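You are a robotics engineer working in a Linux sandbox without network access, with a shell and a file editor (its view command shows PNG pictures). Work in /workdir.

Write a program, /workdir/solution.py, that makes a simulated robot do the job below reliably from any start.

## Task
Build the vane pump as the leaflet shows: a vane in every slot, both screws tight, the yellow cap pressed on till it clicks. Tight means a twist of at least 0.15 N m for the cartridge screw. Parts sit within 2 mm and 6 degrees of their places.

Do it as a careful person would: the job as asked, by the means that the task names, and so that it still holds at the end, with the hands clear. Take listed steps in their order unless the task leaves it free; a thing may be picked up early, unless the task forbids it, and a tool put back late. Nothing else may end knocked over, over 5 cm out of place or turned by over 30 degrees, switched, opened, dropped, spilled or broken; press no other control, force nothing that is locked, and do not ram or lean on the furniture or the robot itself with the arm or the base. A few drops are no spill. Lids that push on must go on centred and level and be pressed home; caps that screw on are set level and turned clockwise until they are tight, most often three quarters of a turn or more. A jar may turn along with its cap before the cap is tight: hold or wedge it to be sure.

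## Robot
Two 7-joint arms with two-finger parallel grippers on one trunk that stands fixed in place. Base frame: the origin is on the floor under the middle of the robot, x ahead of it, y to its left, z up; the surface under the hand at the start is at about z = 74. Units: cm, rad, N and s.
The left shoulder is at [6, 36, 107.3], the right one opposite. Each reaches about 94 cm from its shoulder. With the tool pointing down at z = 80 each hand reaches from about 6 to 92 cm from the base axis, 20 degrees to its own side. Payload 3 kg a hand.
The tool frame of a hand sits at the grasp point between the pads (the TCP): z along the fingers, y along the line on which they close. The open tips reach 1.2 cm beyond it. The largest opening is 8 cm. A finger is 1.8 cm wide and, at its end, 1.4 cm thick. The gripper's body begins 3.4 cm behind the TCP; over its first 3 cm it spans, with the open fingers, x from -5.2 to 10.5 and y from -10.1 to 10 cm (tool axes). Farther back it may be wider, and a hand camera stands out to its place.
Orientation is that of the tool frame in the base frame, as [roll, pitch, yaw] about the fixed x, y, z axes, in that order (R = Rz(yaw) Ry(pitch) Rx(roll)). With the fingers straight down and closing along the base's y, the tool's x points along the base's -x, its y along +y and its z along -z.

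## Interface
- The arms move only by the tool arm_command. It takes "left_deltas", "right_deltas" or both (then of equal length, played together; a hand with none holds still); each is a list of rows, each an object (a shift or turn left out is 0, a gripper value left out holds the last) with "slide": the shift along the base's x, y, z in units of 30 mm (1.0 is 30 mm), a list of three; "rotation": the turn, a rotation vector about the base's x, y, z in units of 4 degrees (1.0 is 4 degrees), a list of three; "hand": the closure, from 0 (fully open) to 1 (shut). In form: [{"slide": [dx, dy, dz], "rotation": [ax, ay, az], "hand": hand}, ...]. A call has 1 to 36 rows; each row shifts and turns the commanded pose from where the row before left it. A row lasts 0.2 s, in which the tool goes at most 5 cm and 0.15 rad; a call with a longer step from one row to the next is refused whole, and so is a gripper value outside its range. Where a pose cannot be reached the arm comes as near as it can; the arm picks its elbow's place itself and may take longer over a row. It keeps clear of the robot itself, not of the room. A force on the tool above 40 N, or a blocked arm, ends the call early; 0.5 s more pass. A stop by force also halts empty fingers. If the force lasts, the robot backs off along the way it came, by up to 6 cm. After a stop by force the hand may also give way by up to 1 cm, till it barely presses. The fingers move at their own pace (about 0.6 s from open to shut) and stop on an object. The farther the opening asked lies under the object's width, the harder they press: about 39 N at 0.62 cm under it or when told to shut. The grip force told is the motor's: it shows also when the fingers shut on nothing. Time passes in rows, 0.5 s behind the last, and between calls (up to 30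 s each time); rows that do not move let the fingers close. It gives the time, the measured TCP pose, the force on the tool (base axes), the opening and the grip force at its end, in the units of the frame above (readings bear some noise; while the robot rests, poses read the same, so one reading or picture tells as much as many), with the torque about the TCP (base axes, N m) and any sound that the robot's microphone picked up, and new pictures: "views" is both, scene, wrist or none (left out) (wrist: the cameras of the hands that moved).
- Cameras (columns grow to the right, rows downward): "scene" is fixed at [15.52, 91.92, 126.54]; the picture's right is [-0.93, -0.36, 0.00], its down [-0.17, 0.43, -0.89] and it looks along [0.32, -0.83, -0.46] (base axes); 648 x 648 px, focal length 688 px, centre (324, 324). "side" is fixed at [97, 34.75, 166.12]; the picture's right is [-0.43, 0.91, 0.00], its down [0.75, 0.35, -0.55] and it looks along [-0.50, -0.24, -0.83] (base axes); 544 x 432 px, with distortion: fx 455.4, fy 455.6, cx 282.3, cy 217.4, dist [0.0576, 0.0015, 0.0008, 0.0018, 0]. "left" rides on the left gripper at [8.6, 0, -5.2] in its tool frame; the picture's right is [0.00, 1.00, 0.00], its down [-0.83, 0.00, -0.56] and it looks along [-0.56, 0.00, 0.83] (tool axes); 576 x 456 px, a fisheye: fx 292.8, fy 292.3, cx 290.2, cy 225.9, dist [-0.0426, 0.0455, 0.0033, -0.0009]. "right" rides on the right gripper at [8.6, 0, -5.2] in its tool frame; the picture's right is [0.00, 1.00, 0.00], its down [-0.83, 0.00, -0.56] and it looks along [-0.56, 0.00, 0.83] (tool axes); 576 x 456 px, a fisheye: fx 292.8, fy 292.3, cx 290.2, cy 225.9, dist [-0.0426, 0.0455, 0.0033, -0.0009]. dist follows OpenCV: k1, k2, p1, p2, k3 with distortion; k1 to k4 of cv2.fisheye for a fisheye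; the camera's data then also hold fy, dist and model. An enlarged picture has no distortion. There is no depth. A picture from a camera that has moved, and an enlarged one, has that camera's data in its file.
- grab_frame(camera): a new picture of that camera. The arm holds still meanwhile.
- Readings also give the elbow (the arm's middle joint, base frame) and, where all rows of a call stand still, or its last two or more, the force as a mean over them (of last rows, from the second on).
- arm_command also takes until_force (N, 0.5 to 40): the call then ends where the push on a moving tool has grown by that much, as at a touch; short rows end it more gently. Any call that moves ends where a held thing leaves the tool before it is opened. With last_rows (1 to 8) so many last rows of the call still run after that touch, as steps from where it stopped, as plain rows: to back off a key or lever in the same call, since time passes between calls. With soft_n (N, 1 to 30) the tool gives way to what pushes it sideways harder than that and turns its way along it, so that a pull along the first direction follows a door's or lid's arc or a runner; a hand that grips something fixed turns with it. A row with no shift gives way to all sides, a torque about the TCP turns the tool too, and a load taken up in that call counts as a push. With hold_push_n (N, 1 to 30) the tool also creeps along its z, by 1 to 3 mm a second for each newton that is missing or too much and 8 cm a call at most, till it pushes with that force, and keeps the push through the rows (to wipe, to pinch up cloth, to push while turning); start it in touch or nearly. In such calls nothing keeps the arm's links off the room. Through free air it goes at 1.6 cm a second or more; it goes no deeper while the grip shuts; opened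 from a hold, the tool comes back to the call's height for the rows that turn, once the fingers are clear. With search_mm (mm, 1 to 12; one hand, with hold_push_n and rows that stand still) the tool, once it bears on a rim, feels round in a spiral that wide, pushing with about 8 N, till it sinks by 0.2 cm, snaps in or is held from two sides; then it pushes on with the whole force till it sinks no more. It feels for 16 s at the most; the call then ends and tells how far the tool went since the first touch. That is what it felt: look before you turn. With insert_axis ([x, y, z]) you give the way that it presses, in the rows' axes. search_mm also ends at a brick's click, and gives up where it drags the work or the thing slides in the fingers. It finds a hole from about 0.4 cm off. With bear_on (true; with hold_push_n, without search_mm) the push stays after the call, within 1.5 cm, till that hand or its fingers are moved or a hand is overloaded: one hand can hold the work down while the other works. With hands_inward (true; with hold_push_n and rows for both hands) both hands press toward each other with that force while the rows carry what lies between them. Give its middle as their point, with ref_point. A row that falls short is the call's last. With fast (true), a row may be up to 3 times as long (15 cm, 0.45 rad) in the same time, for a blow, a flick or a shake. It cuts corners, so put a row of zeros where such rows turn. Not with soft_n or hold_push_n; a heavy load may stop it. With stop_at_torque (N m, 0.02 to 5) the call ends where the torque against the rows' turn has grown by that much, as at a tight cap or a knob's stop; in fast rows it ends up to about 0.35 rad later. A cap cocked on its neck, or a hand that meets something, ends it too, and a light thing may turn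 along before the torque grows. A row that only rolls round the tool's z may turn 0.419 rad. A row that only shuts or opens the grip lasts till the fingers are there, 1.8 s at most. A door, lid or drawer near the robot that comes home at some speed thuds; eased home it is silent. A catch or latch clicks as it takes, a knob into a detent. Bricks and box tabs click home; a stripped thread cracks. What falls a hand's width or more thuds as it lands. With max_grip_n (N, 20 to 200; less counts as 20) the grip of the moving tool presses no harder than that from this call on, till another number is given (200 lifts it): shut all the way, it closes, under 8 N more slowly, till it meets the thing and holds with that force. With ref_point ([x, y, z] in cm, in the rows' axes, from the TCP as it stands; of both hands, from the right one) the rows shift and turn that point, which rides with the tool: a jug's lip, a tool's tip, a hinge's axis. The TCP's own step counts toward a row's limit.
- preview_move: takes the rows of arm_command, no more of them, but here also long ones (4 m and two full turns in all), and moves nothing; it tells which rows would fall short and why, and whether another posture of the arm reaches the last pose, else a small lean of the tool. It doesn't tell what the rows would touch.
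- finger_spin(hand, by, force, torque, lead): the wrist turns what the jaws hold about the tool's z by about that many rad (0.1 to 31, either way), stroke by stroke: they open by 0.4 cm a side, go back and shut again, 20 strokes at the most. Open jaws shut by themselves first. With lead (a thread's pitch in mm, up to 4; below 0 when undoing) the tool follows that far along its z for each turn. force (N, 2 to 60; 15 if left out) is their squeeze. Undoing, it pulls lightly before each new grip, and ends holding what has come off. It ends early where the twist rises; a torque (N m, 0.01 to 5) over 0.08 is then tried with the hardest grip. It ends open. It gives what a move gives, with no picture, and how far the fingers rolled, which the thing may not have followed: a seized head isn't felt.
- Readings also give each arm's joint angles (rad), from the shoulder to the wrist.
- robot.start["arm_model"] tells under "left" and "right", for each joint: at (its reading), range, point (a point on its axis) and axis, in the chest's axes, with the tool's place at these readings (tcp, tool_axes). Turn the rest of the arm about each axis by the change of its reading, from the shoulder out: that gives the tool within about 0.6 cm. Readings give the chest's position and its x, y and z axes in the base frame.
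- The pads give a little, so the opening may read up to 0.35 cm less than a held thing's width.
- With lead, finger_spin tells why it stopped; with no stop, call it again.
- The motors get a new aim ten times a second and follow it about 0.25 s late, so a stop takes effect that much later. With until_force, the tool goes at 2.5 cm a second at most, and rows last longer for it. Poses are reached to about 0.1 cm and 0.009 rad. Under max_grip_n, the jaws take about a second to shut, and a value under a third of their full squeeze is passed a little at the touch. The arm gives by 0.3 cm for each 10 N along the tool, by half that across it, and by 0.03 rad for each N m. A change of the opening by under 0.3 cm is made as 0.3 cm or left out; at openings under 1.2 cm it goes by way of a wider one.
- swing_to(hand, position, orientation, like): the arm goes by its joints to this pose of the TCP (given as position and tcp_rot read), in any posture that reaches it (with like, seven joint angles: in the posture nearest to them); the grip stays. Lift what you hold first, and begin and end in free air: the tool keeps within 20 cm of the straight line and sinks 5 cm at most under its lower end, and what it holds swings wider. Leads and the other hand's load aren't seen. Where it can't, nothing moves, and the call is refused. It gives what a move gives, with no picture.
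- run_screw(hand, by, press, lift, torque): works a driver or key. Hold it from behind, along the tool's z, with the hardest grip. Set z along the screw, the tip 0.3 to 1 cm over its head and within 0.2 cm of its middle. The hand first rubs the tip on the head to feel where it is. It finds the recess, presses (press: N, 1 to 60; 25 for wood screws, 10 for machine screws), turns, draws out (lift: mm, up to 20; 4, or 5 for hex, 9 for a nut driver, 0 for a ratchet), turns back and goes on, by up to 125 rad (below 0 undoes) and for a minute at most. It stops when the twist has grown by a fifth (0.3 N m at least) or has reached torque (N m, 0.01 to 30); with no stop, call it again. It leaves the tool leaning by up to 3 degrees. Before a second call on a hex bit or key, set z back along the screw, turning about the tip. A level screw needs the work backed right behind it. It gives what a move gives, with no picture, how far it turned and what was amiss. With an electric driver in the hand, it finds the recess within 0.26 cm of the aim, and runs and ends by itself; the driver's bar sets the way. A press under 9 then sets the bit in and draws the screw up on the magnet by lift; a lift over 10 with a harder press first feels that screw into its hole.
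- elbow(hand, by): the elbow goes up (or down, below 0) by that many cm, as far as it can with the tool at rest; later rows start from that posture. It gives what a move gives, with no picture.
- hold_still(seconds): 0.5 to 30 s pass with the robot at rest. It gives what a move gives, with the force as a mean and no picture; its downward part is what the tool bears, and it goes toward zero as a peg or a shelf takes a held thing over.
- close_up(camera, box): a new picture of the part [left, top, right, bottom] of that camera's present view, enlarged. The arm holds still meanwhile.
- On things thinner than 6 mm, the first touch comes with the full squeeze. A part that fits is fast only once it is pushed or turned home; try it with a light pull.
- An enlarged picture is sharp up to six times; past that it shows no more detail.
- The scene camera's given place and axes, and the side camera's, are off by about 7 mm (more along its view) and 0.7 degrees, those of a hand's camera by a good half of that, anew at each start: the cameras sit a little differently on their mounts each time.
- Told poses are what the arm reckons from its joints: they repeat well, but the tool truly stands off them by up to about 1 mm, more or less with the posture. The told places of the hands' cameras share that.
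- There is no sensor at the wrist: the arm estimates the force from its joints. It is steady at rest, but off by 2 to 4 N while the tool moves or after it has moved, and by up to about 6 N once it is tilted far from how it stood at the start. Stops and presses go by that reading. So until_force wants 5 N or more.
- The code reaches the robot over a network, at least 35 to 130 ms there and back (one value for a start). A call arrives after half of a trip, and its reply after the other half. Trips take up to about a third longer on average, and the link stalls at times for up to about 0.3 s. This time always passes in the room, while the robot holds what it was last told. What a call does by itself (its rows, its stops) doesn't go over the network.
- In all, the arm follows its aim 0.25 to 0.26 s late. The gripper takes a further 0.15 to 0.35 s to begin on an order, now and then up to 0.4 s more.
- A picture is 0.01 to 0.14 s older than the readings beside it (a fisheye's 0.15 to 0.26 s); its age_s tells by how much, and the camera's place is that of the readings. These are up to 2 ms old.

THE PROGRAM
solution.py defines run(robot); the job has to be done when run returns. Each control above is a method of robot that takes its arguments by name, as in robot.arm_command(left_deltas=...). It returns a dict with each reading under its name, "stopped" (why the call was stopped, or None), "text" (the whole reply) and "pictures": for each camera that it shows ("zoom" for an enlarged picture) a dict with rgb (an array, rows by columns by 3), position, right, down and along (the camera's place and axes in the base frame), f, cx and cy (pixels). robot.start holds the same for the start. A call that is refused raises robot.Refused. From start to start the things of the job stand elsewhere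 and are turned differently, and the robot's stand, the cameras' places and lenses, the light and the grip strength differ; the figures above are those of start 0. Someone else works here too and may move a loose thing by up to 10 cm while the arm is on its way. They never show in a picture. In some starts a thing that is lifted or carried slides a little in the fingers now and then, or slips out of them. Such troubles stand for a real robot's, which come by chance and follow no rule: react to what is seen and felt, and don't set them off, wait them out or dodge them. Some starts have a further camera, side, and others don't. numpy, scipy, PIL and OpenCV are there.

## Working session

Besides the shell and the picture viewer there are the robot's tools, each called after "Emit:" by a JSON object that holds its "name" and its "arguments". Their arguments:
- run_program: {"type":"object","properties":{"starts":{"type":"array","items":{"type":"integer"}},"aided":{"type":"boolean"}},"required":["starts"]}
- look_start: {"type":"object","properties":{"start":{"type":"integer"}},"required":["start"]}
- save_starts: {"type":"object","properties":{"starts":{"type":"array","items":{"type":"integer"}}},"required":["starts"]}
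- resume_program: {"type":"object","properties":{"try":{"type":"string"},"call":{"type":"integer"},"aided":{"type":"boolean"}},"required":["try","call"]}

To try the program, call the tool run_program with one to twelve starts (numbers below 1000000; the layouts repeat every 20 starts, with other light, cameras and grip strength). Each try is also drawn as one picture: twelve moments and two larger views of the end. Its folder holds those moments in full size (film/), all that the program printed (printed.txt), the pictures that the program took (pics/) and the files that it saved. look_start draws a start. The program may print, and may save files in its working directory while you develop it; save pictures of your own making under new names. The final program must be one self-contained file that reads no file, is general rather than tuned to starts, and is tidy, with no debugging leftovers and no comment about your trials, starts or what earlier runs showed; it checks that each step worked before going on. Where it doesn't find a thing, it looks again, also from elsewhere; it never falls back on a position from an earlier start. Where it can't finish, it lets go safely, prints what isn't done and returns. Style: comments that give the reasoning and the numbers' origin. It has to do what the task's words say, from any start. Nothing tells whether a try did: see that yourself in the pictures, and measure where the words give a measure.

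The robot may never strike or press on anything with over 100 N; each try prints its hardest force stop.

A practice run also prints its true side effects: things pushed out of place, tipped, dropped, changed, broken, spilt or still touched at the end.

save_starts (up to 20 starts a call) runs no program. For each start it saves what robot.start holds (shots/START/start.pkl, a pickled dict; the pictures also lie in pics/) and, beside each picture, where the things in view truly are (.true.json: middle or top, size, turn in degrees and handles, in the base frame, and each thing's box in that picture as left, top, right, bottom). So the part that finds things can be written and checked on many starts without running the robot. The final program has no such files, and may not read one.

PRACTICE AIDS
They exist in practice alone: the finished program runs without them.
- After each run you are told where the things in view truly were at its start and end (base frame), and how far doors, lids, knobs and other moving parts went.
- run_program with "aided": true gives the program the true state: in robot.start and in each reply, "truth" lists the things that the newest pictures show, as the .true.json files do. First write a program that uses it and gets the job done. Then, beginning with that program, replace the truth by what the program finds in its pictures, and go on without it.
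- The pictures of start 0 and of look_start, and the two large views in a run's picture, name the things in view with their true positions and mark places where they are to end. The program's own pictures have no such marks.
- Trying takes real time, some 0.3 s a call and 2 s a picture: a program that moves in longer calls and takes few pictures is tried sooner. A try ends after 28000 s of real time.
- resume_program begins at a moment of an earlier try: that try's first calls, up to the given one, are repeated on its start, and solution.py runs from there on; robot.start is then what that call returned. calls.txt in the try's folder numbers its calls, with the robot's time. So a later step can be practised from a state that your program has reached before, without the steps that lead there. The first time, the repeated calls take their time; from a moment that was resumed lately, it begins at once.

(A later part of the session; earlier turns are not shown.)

```bash
cd /workdir && cat src/50_arm.py src/60_parts.py
```

```text
# ---------------------------------------------------------------- an arm

class Trouble(Exception):
    """A step didn't go as it should; it can be tried again after a fresh look."""


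def hand_points(opening):
    """Points on the fingers and on the rest of the hand, in tool axes. The sizes are the task's,
    split up as a side view of the hand shows them."""
    profile = [(0, TIP), (0.7, TIP), (1.4, TIP), (1.4, 0.3), (1.35, -0.6), (1.8, -1.2), (2.2, -1.8), (2.5, -2.3)]
    fingers = [(x, side * (opening / 2 + out), z) for out, z in profile
               for x in (-0.9, -0.45, 0, 0.45, 0.9) for side in (-1, 1)]
    return np.array(fingers), HAND


HAND = np.vstack([block((-2.4, 2.4), (-10.2, 10.2), (-11, -3.4), (4, 15, 3)),        # palm
                  block((-5.2, -3), (-1.8, 1.8), (-8.5, -4.3), (2, 3, 3)),           # box on its back
                  block((7, 11.2), (-1.8, 1.8), (-8.5, -3.4), (3, 3, 3)),            # camera
                  block((3.5, 5.5), (-1, 1), (-7, -7), (2, 2, 1)),                   # its bracket
                  block((-4.5, 4.5), (-9.5, 9.5), (-16, -12), (3, 7, 2)),            # flange and buttons
                  block((-6, 6), (-6, 6), (-30, -18), (4, 4, 4))])                   # wrist


class Arm:
    def __init__(self, robot, readings, side):
        self.robot, self.readings, self.side = robot, readings, side
        self.sign = 1 if side == "left" else -1
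        self.shoulder = np.array([6, 36 * self.sign, 107.3])
        self.mount = np.zeros(6)
        self.lens = None
        self.aim = self.pose()        # rows count from the pose last commanded, not from the one reached

    def read(self, name):
        return self.readings[f"{self.side}_{name}"]

    def pose(self):
        return Pose(self.read("position"), Rotation.from_euler("xyz", self.read("tcp_rot")).as_matrix())

    def azimuth(self, point):
        return float(np.arctan2(*(point - self.shoulder)[1::-1]))

    def yaw(self, pose):
        """The tool's yaw counted as the last joint must go: its 328 degrees lie 45 off centre."""
        middle = self.azimuth(pose.p - 20 * pose.R[:, 2]) - self.sign * PI / 4
        return middle + wrap(np.arctan2(-pose.R[0, 1], pose.R[1, 1]) - middle)

    def stretch(self, pose):
        """From the shoulder to the wrist, which lies 20.7 cm behind the TCP and 8.8 cm aside
        (from the arm's model). The arm is straight at 71.9 cm."""
        behind = pose.p - 20.7 * pose.R[:, 2] - self.shoulder
        along = behind @ pose.R[:, 2]
        return float(np.hypot(along, np.sqrt(behind @ behind - along ** 2) - 8.8))

    def reaches(self, pose):
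        off_centre = self.yaw(pose) - self.azimuth(pose.p - 20 * pose.R[:, 2]) + self.sign * PI / 4
        slant = PI - pose.lean
        return 26 < self.stretch(pose) < 70.3 and abs(off_centre) < 2.65 - 0.3 * slant

    def track(self, start, goal, step):
        """Poses from start to goal, at most `step` cm and 0.14 rad apart."""
        yaws = self.yaw(start), self.yaw(goal)
        leans = [about_z(-yaw) @ pose.R for yaw, pose in zip(yaws, (start, goal))]
        tilting = turn_between(*leans)
        angle = np.hypot(yaws[1] - yaws[0], np.linalg.norm(tilting))
        count = int(np.ceil(max(np.linalg.norm(goal.p - start.p) / step, angle / 0.14, 1)))
        return [Pose(start.p + t * (goal.p - start.p),
                     about_z(yaws[0] + t * (yaws[1] - yaws[0])) @ turn(t * tilting) @ leans[0])
                for t in np.arange(1, count + 1) / count]

    def call(self, control, **arguments):
        reply = getattr(self.robot, control)(**arguments)
        self.readings.update(reply)
        return reply

    def play(self, rows, **options):
        for first in range(0, len(rows), 36):
            reply = self.call("arm_command", **{f"{self.side}_deltas": rows[first:first + 36]}, **options)
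            if reply["stopped"]:
                break
        return reply

    def move(self, *goals, step=4.5, opening=None, **options):
        """Go through the goals. Returns whether the last was reached with no stop."""
        rows = []
        for goal in goals:
            for pose in self.track(self.aim, goal, step):
                rows.append({"slide": ((pose.p - self.aim.p) / 3).tolist(),
                             "rotation": (np.degrees(turn_between(self.aim.R, pose.R)) / 4).tolist()})
                self.aim = pose
        if opening is not None:
            rows[0]["hand"] = 1 - opening / 8
        stopped = self.play(rows, **options)["stopped"]
        now = self.pose()
        miss, skew = np.linalg.norm(now.p - self.aim.p), np.linalg.norm(turn_between(now.R, self.aim.R))
        if stopped or miss > 0.25 or skew > 0.02:
            self.aim = now
        return not stopped and miss < 0.6 and skew < 0.05

    def settle(self, goal, within=0.035):
        """The joints stick by up to a millimetre at the tool; small extra steps take most of it out."""
        for _ in range(3):
            now = self.pose()
            miss, skew = goal.p - now.p, turn_between(now.R, goal.R)
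            if np.hypot(*miss[:2]) < within and np.linalg.norm(skew) < 0.008:
                break
            self.aim = Pose(goal.p - 0.8 * miss, turn(-0.8 * skew) @ goal.R)
            self.move(goal)

    def set_jaws(self, opening):
        self.play([{"hand": 1 - opening / 8}])
        return self.read("opening")

    def view(self, picture):
        return View(picture, self.pose(), self.mount, self.read("opening"))

    def look_round(self):
        self.lens = self.robot.grab_frame(camera=self.side)["pictures"][self.side]
        return self.view(self.lens)

    def look(self, point, radius):
        """An enlarged picture of what lies within `radius` of a point."""
        ray = (self.pose() * Pose(CAMERA.p + self.mount[:3], CAMERA.R)).into(point)
        height, width = self.lens["rgb"].shape[:2]
        # Under a sixth of the picture's width, enlarging shows no more.
        half = int(np.clip(self.lens["f"] * np.arctan(radius / np.linalg.norm(ray)), width / 12, height / 2 - 1))
        u, v = np.clip(pixels(self.lens, ray), half, [width - half, height - half]).astype(int).tolist()
        reply = self.robot.close_up(camera=self.side, box=[u - half, v - half, u + half, v + half])
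        return self.view(reply["pictures"]["zoom"])


# ---------------------------------------------------------------- the parts and how to hold them

# shape:  its edges when it stands free
# posts:  (radius, top) of the upright cylinders that enclose it
# grips:  (distance from its axis, angle in degrees) of the places to grip; None: anywhere round it
# tips:   how high over its foot the finger tips are then
# width:  what the jaws read on it
# room:   how much wider they open to take it
Kind = namedtuple("Kind", "shape posts grips tips width room")
KINDS = {
    "pin": Kind(PIN, [(0.4, PIN_LONG)], None, 2.3, 0.7, 1.4),
    # The ring is wider than the jaws open: one finger goes into its bore, where the wall is thinnest.
    "ring": Kind(RING, [(4.4, THICK)], [(3.77, 0), (3.77, 180)], 1.1, 1.25, 1.1),
    # Rotor, vane and bush are held by their top only, as the fingers can't follow them in.
    "rotor": Kind(ROTOR, [(2.7, THICK)], [(0, a) for a in range(0, 180, 18)], 1.25, 5.35, 1.2),
    "vane": Kind(VANE, [(0.6, THICK)], [(0, 90)], 1.4, 0.35, 1.2),
    "plate": Kind(PLATE, [(4.4, DISC), (2.1, 1.2), (1.75, THICK)], None, 1.35, 3.45, 1.3),
    "bush": Kind(BUSH, [(1.3, BUSH_TALL)], None, 1.3, 2.55, 1.1),
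    "screw": Kind(SCREW, [(0.65, SHANK + HEAD)], None, SHANK + 0.2, 1.25, 1.1),
    "cap": Kind(CAP, [(2.2, CAP_TALL)], None, 0.25, 4.3, 1.2),
}
ROUND_ABOUT = np.radians(np.arange(0, 360, 20))

# A lying screw rests on the rim of its head and on its tip, which slopes it by 4 degrees.
LYING = {"screw": Pose([-2.6, 0, 0.37], turn([0, PI / 2 - 0.068, 0]))}
LYING_GRIP = {"screw": SHANK + HEAD / 2}

Grip = namedtuple("Grip", "tool width cost")


def tool_at(tips, yaw, tilt):
    """The tool's pose with the finger tips' lowest corner as low as `tips`, and their middle over it."""
    R = tool_axes(yaw, tilt)
    return Pose(tips - TIP * R[:, 2] + 0.9 * abs(np.sin(tilt)) * UP, R)


class Part:
    def __init__(self, name, pose, home=None):
        self.name, self.kind, self.pose = name, KINDS[name], pose
        self.home = home              # its place in a rack
        self.exact = home is not None

    @property
    def lying(self):
        return self.pose.lean > 0.8

    @property
    def shape(self):
        in_rack = self.home is not None and not self.lying
        return {"pin": PIN_IN_HOLE, "vane": VANE_IN_RACK}[self.name] if in_rack else self.kind.shape

    def middle(self):
        return self.pose.out(self.kind.posts[-1][1] / 2 * UP)

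    def size(self):
        return max(np.hypot(radius, top / 2) for radius, top in self.kind.posts)

    def outline(self):
        """Points on its surface, in its own frame."""
        return np.vstack([arc(radius, z, 12)[:, :3] for radius, top in self.kind.posts for z in (0, top)])

    def posts(self):
        if not self.lying:
            return [(*self.pose.p[:2], radius, self.pose.p[2] + top) for radius, top in self.kind.posts]
        radius, long = self.kind.posts[0]
        return [(*self.pose.out(z * UP)[:2], radius, TABLE + 2 * radius) for z in np.linspace(0.3, long - 0.3, 6)]

    def grips(self):
        """The ways to take it. A tilt gets past obstacles and farther out. What lies is taken at 45
        degrees if it is to be stood up: then the hand leans as much the other way, no more."""
        kind = self.kind
        if self.lying:
            point = at_height(self.pose.out(LYING_GRIP[self.name] * UP), TABLE + 0.1)
            yaw = np.arctan2(self.pose.R[1, 2], self.pose.R[0, 2])
            ways = [(yaw, 0.0), (yaw + PI, 0.0), (yaw, 0.3), (yaw + PI, 0.3), (yaw, 0.75)]
            return [Grip(tool_at(point - 0.9 * np.sin(tilt) * np.cos(tilt) * heading(way), way, tilt),
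                         kind.width, tilt) for way, tilt in ways]
        grips = []
        for radius, degrees in kind.grips or [(0, a) for a in range(0, 180, 20)]:
            point = self.pose.out(polar(radius, degrees, kind.tips))
            for quarter in (-PI / 2, PI / 2):
                yaw = self.pose.yaw + np.radians(degrees) + quarter
                grips += [Grip(tool_at(point, yaw, tilt), kind.width, 12 * abs(tilt)) for tilt in (0, 0.3, -0.2)]
        return grips


def clearance(posts, points):
    """How far the points are from the bench and from every post (x, y, radius, top)."""
    low, high = points.min(axis=0), points.max(axis=0)
    near = posts[(posts[:, :2] + posts[:, 2:3] > low[:2] - 3).all(axis=1)
                 & (posts[:, :2] - posts[:, 2:3] < high[:2] + 3).all(axis=1) & (posts[:, 3] > low[2] - 3)]
    beside = np.hypot(points[:, :1] - near[:, 0], points[:, 1:2] - near[:, 1]) - near[:, 2]
    return min(np.maximum(beside, points[:, 2:] - near[:, 3]).min(initial=3), low[2] - TABLE)


def room_for(posts, tool, opening):
    """What is left round the hand beyond a margin of 0.5 mm at the fingers and 5 mm elsewhere."""
    fingers, hand = hand_points(opening)
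    return min(clearance(posts, tool.out(fingers)) - 0.05, (clearance(posts, tool.out(hand)) - 0.5) / 2)
```

```bash
cd /workdir && cat src/70_bench.py src/80_job.py
```

```text
# ---------------------------------------------------------------- the bench and the two arms over it

HIGH = TABLE + 39                 # over everything on the bench, the leaflet too
VANE_PLACES = [(x, 0, 0.5) for x in 4.2 * np.arange(-2, 3)]          # feet, in a rack's frame
PIN_PLACES = [(x, 0, 0.6) for x in 4.4 * np.arange(-1.5, 2)]
GOOD = 0.6                        # agreement of a true fit: 0.7 to 1; of a false one under 0.5


class Bench:
    """What stands where, and moves that keep clear of it."""

    def __init__(self, robot):
        self.readings = dict(robot.start)
        self.arms = [Arm(robot, self.readings, side) for side in ("left", "right")]
        self.wanted = {"body": 1, "rack": 3, "key": 1, "plate": 1, "ring": 1, "rotor": 1, "cap": 1,
                       "bush": 1, "screw": 2}
        self.pump, self.fitted = None, []         # the body's pose; (name, pose in its frame) of what is on it
        self.parts, self.fixtures, self.racks = [], [], []
        self.bare, self.views = None, []

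    # -------- obstacles

    def posts(self, without=None):
        posts = list(self.fixtures)
        if self.pump is not None:
            body = [(0, 4.5, FACE)] + [(0, radius, top) for radius, _, top in SHAFT]
            flange = [(0, 4.9, 1.5)] + [(side * x, radius, 1.5) for side in (-1, 1)
                                        for x, radius in ((2.2, 3.9), (4.2, 2.8), (6.1, 1.8))]
            posts += [(*self.pump.out([x, 0, 0])[:2], radius, TABLE + top) for x, radius, top in body + flange]
            for name, seat in self.fitted:
                posts += Part(name, self.pump * seat).posts()
        for part in self.parts:
            posts += part.posts() if part is not without else []
        return np.array(posts).reshape(-1, 4)

    def note_fixtures(self, found, leaflet):
        """Racks, key and leaflet as posts, a little larger than they are."""
        posts = []
        for spot in found:
            if spot.kind == "rack":
                # The pins' rack is the short one (16.4 cm; the vanes' are 19), and wider and taller.
                half, radius, top = (7.0, 1.5, 2.4) if spot.length < 18.6 else (8.6, 1.1, 1.7)
                rows = [(x, radius, top) for x in np.linspace(-half, half, 19)]
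                rows += [(side * (half + 1.4), 1.0, 0.7) for side in (-1, 1)]
            elif spot.kind == "key":
                rows = [(x, 1.3, 10.9) for x in np.linspace(-2.8, 2.8, 5)] + [(0, 2.6, 3.5)]
            else:
                continue
            posts += [(*spot.pose.out([x, 0, 0])[:2], radius, TABLE + top) for x, radius, top in rows]
        if leaflet is not None:
            board = block((1, LEAFLET_DEEP), (-LEAFLET_WIDE / 2 + 0.5, LEAFLET_WIDE / 2 - 0.5), (0, 0), (10, 22, 1))
            posts += [(*leaflet.out(p)[:2], 1.4, TABLE + min(p[0] / LEAFLET_DEEP, 1) * LEAFLET_TALL + 0.5)
                      for p in board]
        self.fixtures = posts

    # -------- moving

    def park(self, arm):
        goal = Pose([24, 56 * arm.sign, HIGH - 2], tool_axes(0.6 * arm.sign))
        if np.linalg.norm(arm.aim.p - goal.p) > 2:
            arm.move(Pose(at_height(arm.aim.p, HIGH - 2), arm.aim.R), goal)

    def travel(self, arm, goal, load=(), opening=None):
        """Go to the goal on the lowest level on which the hand and its load clear everything by 2 cm."""
        self.park(self.arms[arm.sign > 0])
        posts = self.posts()
        points = np.vstack([*hand_points(max(arm.read("opening"), opening or 0)), np.reshape(load, (-1, 3))])
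        for z in np.append(np.arange(max(arm.aim.p[2], goal.p[2]), HIGH, 2.5), HIGH):
            ends = [Pose(at_height(pose.p, z), pose.R) for pose in (arm.aim, goal)]
            if all(clearance(posts, pose.out(points)) > 2 for pose in arm.track(*ends, 2.0)):
                break
        if not arm.move(*ends, goal, opening=opening):
            raise Trouble(f"the {arm.side} arm didn't get where it was sent")

    # -------- looking

    def survey(self):
        """Wide pictures of the whole bench, and a second round from other places if a thing is missing."""
        self.views = []
        for arm in self.arms:
            arm.move(Pose(at_height(arm.aim.p, HIGH), arm.aim.R))
        for places in (((48, 44, 0.3), (64, 44, 0.1), (64, 14, 0.1), (48, 14, 0.3)),
                       ((38, 56, 0.3), (60, 58, 0.1), (70, 28, 0.1), (56, 0, 0.2), (38, 26, 0.3))):
            for arm in self.arms:
                self.park(self.arms[arm.sign > 0])
                for x, y, tilt in places:
                    arm.move(Pose([x, y * arm.sign, HIGH], tool_axes(0, tilt)))
                    self.views.append(arm.look_round())
            if self.take_stock():
                break

    def take_stock(self):
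        """Bring the list of loose things up to date from the survey. Returns whether all were found."""
        found = sort_out([spot for view in self.views for spot in spots(view, SPOTS)], self.wanted)
        self.bare, other = bench_map(self.views)
        self.note_fixtures(found, find_leaflet(self.bare, other))
        self.racks = sorted((spot for spot in found if spot.kind == "rack"), key=lambda spot: spot.length)
        self.parts = [part for part in self.parts if part.home is not None]
        for spot in found:
            if spot.kind == "body" and (self.pump is None or apart(self.pump.p, spot.pose.p) > 2):
                self.pump = spot.pose
            elif spot.kind in KINDS:
                self.parts.append(Part(spot.kind, spot.pose * LYING.get(spot.kind, Pose())))
        return len(found) == sum(self.wanted.values())

    def look_down(self, arm, point, radius, height=17.0):
        """An enlarged picture from nearly straight above, from any side that the arm can take."""
        posts, azimuth = self.posts(), arm.azimuth(point)
        for lift in (0, 6, 12):
            for tilt, back in ((0.3, 0), (0, 0), (0, 8), (0, 16)):
                for yaw in azimuth + np.array([0, 0.7, -0.7, 1.4, -1.4]):
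                    R = tool_axes(yaw, tilt)
                    eye = point + (height + lift) * UP - (1 + back + 10 * (0.3 - tilt)) * heading(yaw)
                    pose = Pose(eye - R @ CAMERA.p, R)
                    if arm.reaches(pose) and room_for(posts, pose, 8) > 1:
                        self.travel(arm, pose)
                        return arm.look(point, radius)
        raise Trouble("no place to look from")

    def nearer_arm(self, point):
        return min(self.arms, key=lambda arm: apart(arm.shoulder, point))

    def calibrate(self, arm):
        """Measure the camera's mount: a known part has to come out in one place, seen from all sides,
        from far and from near. The body serves best; an arm that is far from it takes plate or ring."""
        targets = [(BODY, self.pump, FACE, 0)]
        targets += [(part.shape, part.pose, THICK, 10) for part in self.parts if part.name in ("plate", "ring")]
        shape, pose, top, _ = min(targets, key=lambda t: max(apart(arm.shoulder, t[1].p), 60) + t[3])
        pose, merit = locate(self.look_down(arm, pose.out(top * UP), 8), shape, pose, 3)
        views, poses, posts = [], [], self.posts()
        point, azimuth = pose.out(top * UP), arm.azimuth(pose.p)
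        for yaw, height, aside in ((0, 16, (4, 6, 0)), (1.5, 8, (0, 0, 0)), (0, 5.5, (0, 0, 0)),
                                   (-1.5, 8, (0, 0, 0)), (-2.4, 15, (2, -6, 0)), (-3.0, 7, (0, 0, 0))):
            yaw = azimuth + yaw * arm.sign
            tools = [Pose(point + (height + lift) * UP + about_z(yaw) @ aside - shy * heading(azimuth), tool_axes(yaw))
                     for shy in (0, 3, 6) for lift in (0, 3, 6)]
            tool = next((t for t in tools if arm.reaches(t) and room_for(posts, t, 8) > 0.5), None)
            if tool is not None and merit > 0.3:
                self.travel(arm, tool)
                views.append(arm.look(point, 6))
                seen, merit = locate(views[-1], shape, pose, 1.5, 0.05)
                poses.append(seen)
        if merit <= 0.3 or len(views) < 4:
            raise Trouble("the part to measure the camera on wasn't seen")
        pose, scatter = fit_mount(views, shape, poses)
        if scatter > 0.15:
            arm.mount[:] = 0
            raise Trouble("the part to measure the camera on has moved")
        if shape is BODY:
            self.pump = pose


# ---------------------------------------------------------------- the job

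# pump:   how the pump looks when the part is put in
# entry:  how high over its seat the part first meets something that fits it closely
# free:   the highest it may be let go, to drop the rest of the way in its guide
Step = namedtuple("Step", "pump entry free")
STEPS = {
    "pin": Step(BODY, 1.1, 0.0),
    "ring": Step(BODY, 2.7, 0.0),
    "rotor": Step(PUMP_WITH_RING, 2.2, 1.6),
    "vane": Step(PUMP_WITH_ROTOR, THICK, 1.5),
    "plate": Step(PUMP_WITH_RING, 0.5, 0.0),
    "bush": Step(PUMP_WITH_PLATE, 1.75, 1.0),
    "screw": Step(PUMP_WITH_PLATE, 3.0, 1.2),
    "cap": Step(PUMP_WITH_PLATE, 1.0, 0.0),
}
TOUCH = 8                         # N; the arm's force reading is off by up to 4 N in a move

Plan = namedtuple("Plan", "arm grip held goal")


class Job(Bench):

    # -------- choosing

    def lowest(self, posts, tool, opening, limit):
        """The least lift, up to `limit`, at which the hand is clear of everything; else None."""
        return next((lift for lift in np.arange(0, limit + 0.01, 0.1)
                     if room_for(posts, tool.raised(lift), opening) > 0), None)

    def plan(self, part, goals, free=0.0):
        """The easiest way for one arm to take the part and bring it to one of the goals; or None."""
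        posts, options = self.posts(without=part), []

        def effort(arm, tool):
            if not (arm.reaches(tool) and arm.reaches(tool.raised(9)) and tool.lean > PI - 0.9):
                return np.inf
            return 0.3 * abs(arm.yaw(tool) - arm.azimuth(tool.p)) + 0.15 * max(arm.stretch(tool) - 58, 0)

        def tightness(tool, opening):
            room = room_for(posts, tool, opening)
            return np.inf if room < 0 else 4 * max(0.6 - room, 0)

        for grip in part.grips():
            held = grip.tool.inverse() * part.pose
            for arm in self.arms:
                cost = grip.cost + effort(arm, grip.tool)
                if cost < np.inf:
                    cost += tightness(grip.tool, grip.width + part.kind.room)
                if cost < np.inf:
                    options += [(cost + effort(arm, goal * held.inverse()), Plan(arm, grip, held, goal))
                                for goal in goals]
        best = (np.inf, None)
        for cost, plan in sorted(options, key=lambda option: option[0]):
            if cost >= best[0]:
                break
            cost += tightness((plan.goal * plan.held.inverse()).raised(free), let_go_at(plan.grip.width))
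            if cost < best[0]:
                best = (cost, plan)
        return best[1]

    # -------- taking

    def inspect(self, part):
        """A close look at a part that only the survey has shown: where exactly, and turned how?"""
        arm = self.nearer_arm(part.pose.p)
        view = self.look_down(arm, part.middle(), part.size() + 2)
        part.pose, merit = locate_part(view, part, 2.0)
        if merit < GOOD:
            raise Trouble(f"the {part.name} isn't where it was seen")
        part.exact = True

    def take(self, part, plan):
        """Grip the part and lift it. Returns its pose in the tool's frame."""
        arm, kind = plan.arm, part.kind
        self.travel(arm, plan.grip.tool.raised(6.5), opening=plan.grip.width + kind.room)
        part.pose, merit = locate_part(arm.look(part.middle(), part.size() + 1), part, 0.8, 0.1)
        if merit < GOOD:
            raise Trouble(f"the {part.name} isn't where it was seen")
        tool = part.pose * plan.held.inverse()
        arm.move(tool.raised(3.5))
        if not arm.move(tool, step=0.5, until_force=TOUCH):
            arm.move(arm.aim.raised(7))
            raise Trouble(f"the fingers met something at the {part.name}")
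        arm.settle(tool, 0.06)
        held = arm.pose().inverse() * part.pose
        width = arm.set_jaws(0)
        if abs(width - plan.grip.width) > 0.25:
            arm.set_jaws(plan.grip.width + kind.room)
            arm.move(arm.aim.raised(7))
            raise Trouble(f"the jaws read {width} cm on the {part.name}")
        self.parts.remove(part)
        held.p[1] = plan.held.p[1]                # shutting has pushed it to the middle
        arm.move(arm.aim.raised(3), step=1.0)
        return held

    def check_hold(self, arm, part, held):
        """How the part sits in the fingers now, for it may have slid."""
        if arm.read("opening") < 0.1:
            raise Trouble(f"the {part.name} slipped out")
        part.pose = arm.pose() * held
        pose, merit = locate_held(arm.look(part.middle(), part.size() + 1.2), part.kind.shape, part.pose)
        return arm.pose().inverse() * pose if merit > GOOD else held

    # -------- putting in

    def find_pump(self, arm, shape):
        top = self.pump.out(np.median(shape.edges[0][:, 2]) * UP)
        pose, merit = locate(arm.look(top, 4.2 if shape is PUMP_WITH_ROTOR else 5.6), shape, self.pump, 1.0, 0.1)
        if merit < GOOD:
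            raise Trouble("the pump isn't where it was")
        self.pump = pose

    def insert(self, part, plan, held, seat):
        """Lower the part into its seat (given in the pump's frame) and let it go."""
        arm, step = plan.arm, STEPS[part.name]
        opening = let_go_at(plan.grip.width)
        for attempt in range(4):
            tool = self.pump * seat * held.inverse()
            # Held back from the pump, a wide part doesn't hide it.
            back = -tool.R[:, 0] * [1, 1, 0] * (5 if part.size() > 2 else 1)
            over = Pose(tool.p + back, tool.R).raised(TABLE + 10.5 - (self.pump * seat).p[2])
            self.travel(arm, over if arm.reaches(over) else Pose(over.p - back, over.R), held.out(part.outline()))
            self.find_pump(arm, step.pump)
            held = self.check_hold(arm, part, held)
            tool = self.pump * seat * held.inverse()
            lift = self.lowest(self.posts(), tool, opening, step.free + 0.4) or 0.0
            arm.move(Pose(at_height(tool.p, over.p[2]), tool.R))
            if arm.move(tool.raised(step.entry + 0.4), step=0.5, until_force=TOUCH):
                arm.settle(tool.raised(step.entry + 0.4))
                arm.move(tool.raised(lift - 0.15 * (lift == 0)), step=0.25, until_force=TOUCH)
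                if arm.pose().p[2] < tool.p[2] + lift + 0.25:
                    arm.set_jaws(opening)
                    arm.move(arm.aim.raised(6), step=1.5)
                    return
            arm.move(arm.aim.raised(4), step=1.0)
        raise Trouble(f"the {part.name} doesn't go in")

    def fit(self, name, seat):
        part = min((p for p in self.parts if p.name == name), key=lambda p: apart(p.pose.p, self.pump.p))
        if not part.exact:
            self.inspect(part)
        turns = ROUND_ABOUT if part.kind.shape.period in (0, 2 * PI) else (0, PI)
        plan = self.plan(part, [self.pump * seat * standing((0, 0, 0), yaw) for yaw in turns], STEPS[name].free)
        turned = self.pump.inverse() * plan.goal
        held = self.take(part, plan)
        self.insert(part, plan, held, turned)
        self.fitted.append((name, seat))
        if name in self.wanted:
            self.wanted[name] -= 1
        plan.arm.look(self.pump.out(6 * UP), 6)

    def find_racked(self):
        """The vanes stand in every place of their two racks; of the pins' four holes two are empty."""
        for rack in self.racks[1:]:
            self.parts += [Part("vane", rack.pose * Pose(p), rack.pose * Pose(p)) for p in VANE_PLACES]
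        rack, found = self.racks[0].pose, []
        view = self.look_down(self.nearer_arm(rack.p), rack.out(3 * UP), 9, 20)
        for place in PIN_PLACES:
            found.append(locate(view, PIN_IN_HOLE, rack * Pose(place), 0.9))
        for pose, _ in sorted(found, key=lambda item: -item[1])[:2]:
            self.parts.append(Part("pin", pose, pose))

    def prepare(self):
        self.survey()
        for arm in self.arms[::-1]:
            self.calibrate(arm)
        self.take_stock()
        self.find_racked()

    def steps(self):
        steps = [(self.prepare,)]
        steps += [(self.fit, "pin", standing(polar(BOLT_CIRCLE, a, FACE - 1.1))) for a in PIN_ANGLES]
        steps += [(self.fit, name, standing(FACE * UP)) for name in ("ring", "rotor")]
        steps += [(self.fit, "vane", standing(polar(2.1, a, FACE), np.radians(a))) for a in range(0, 360, 36)]
        steps += [(self.fit, "plate", standing((FACE + THICK) * UP))]
        return steps


def let_go_at(width):
    """Jaws open by at least 3 mm, and go to openings under 1.2 cm by way of wider ones."""
    return max(width + 0.55, 1.25)


def locate_part(view, part, span, swing=None):
    if not part.lying:
        return locate(view, part.shape, part.pose, span, swing)
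    return locate(view, part.shape, part.pose, span, swing)
```

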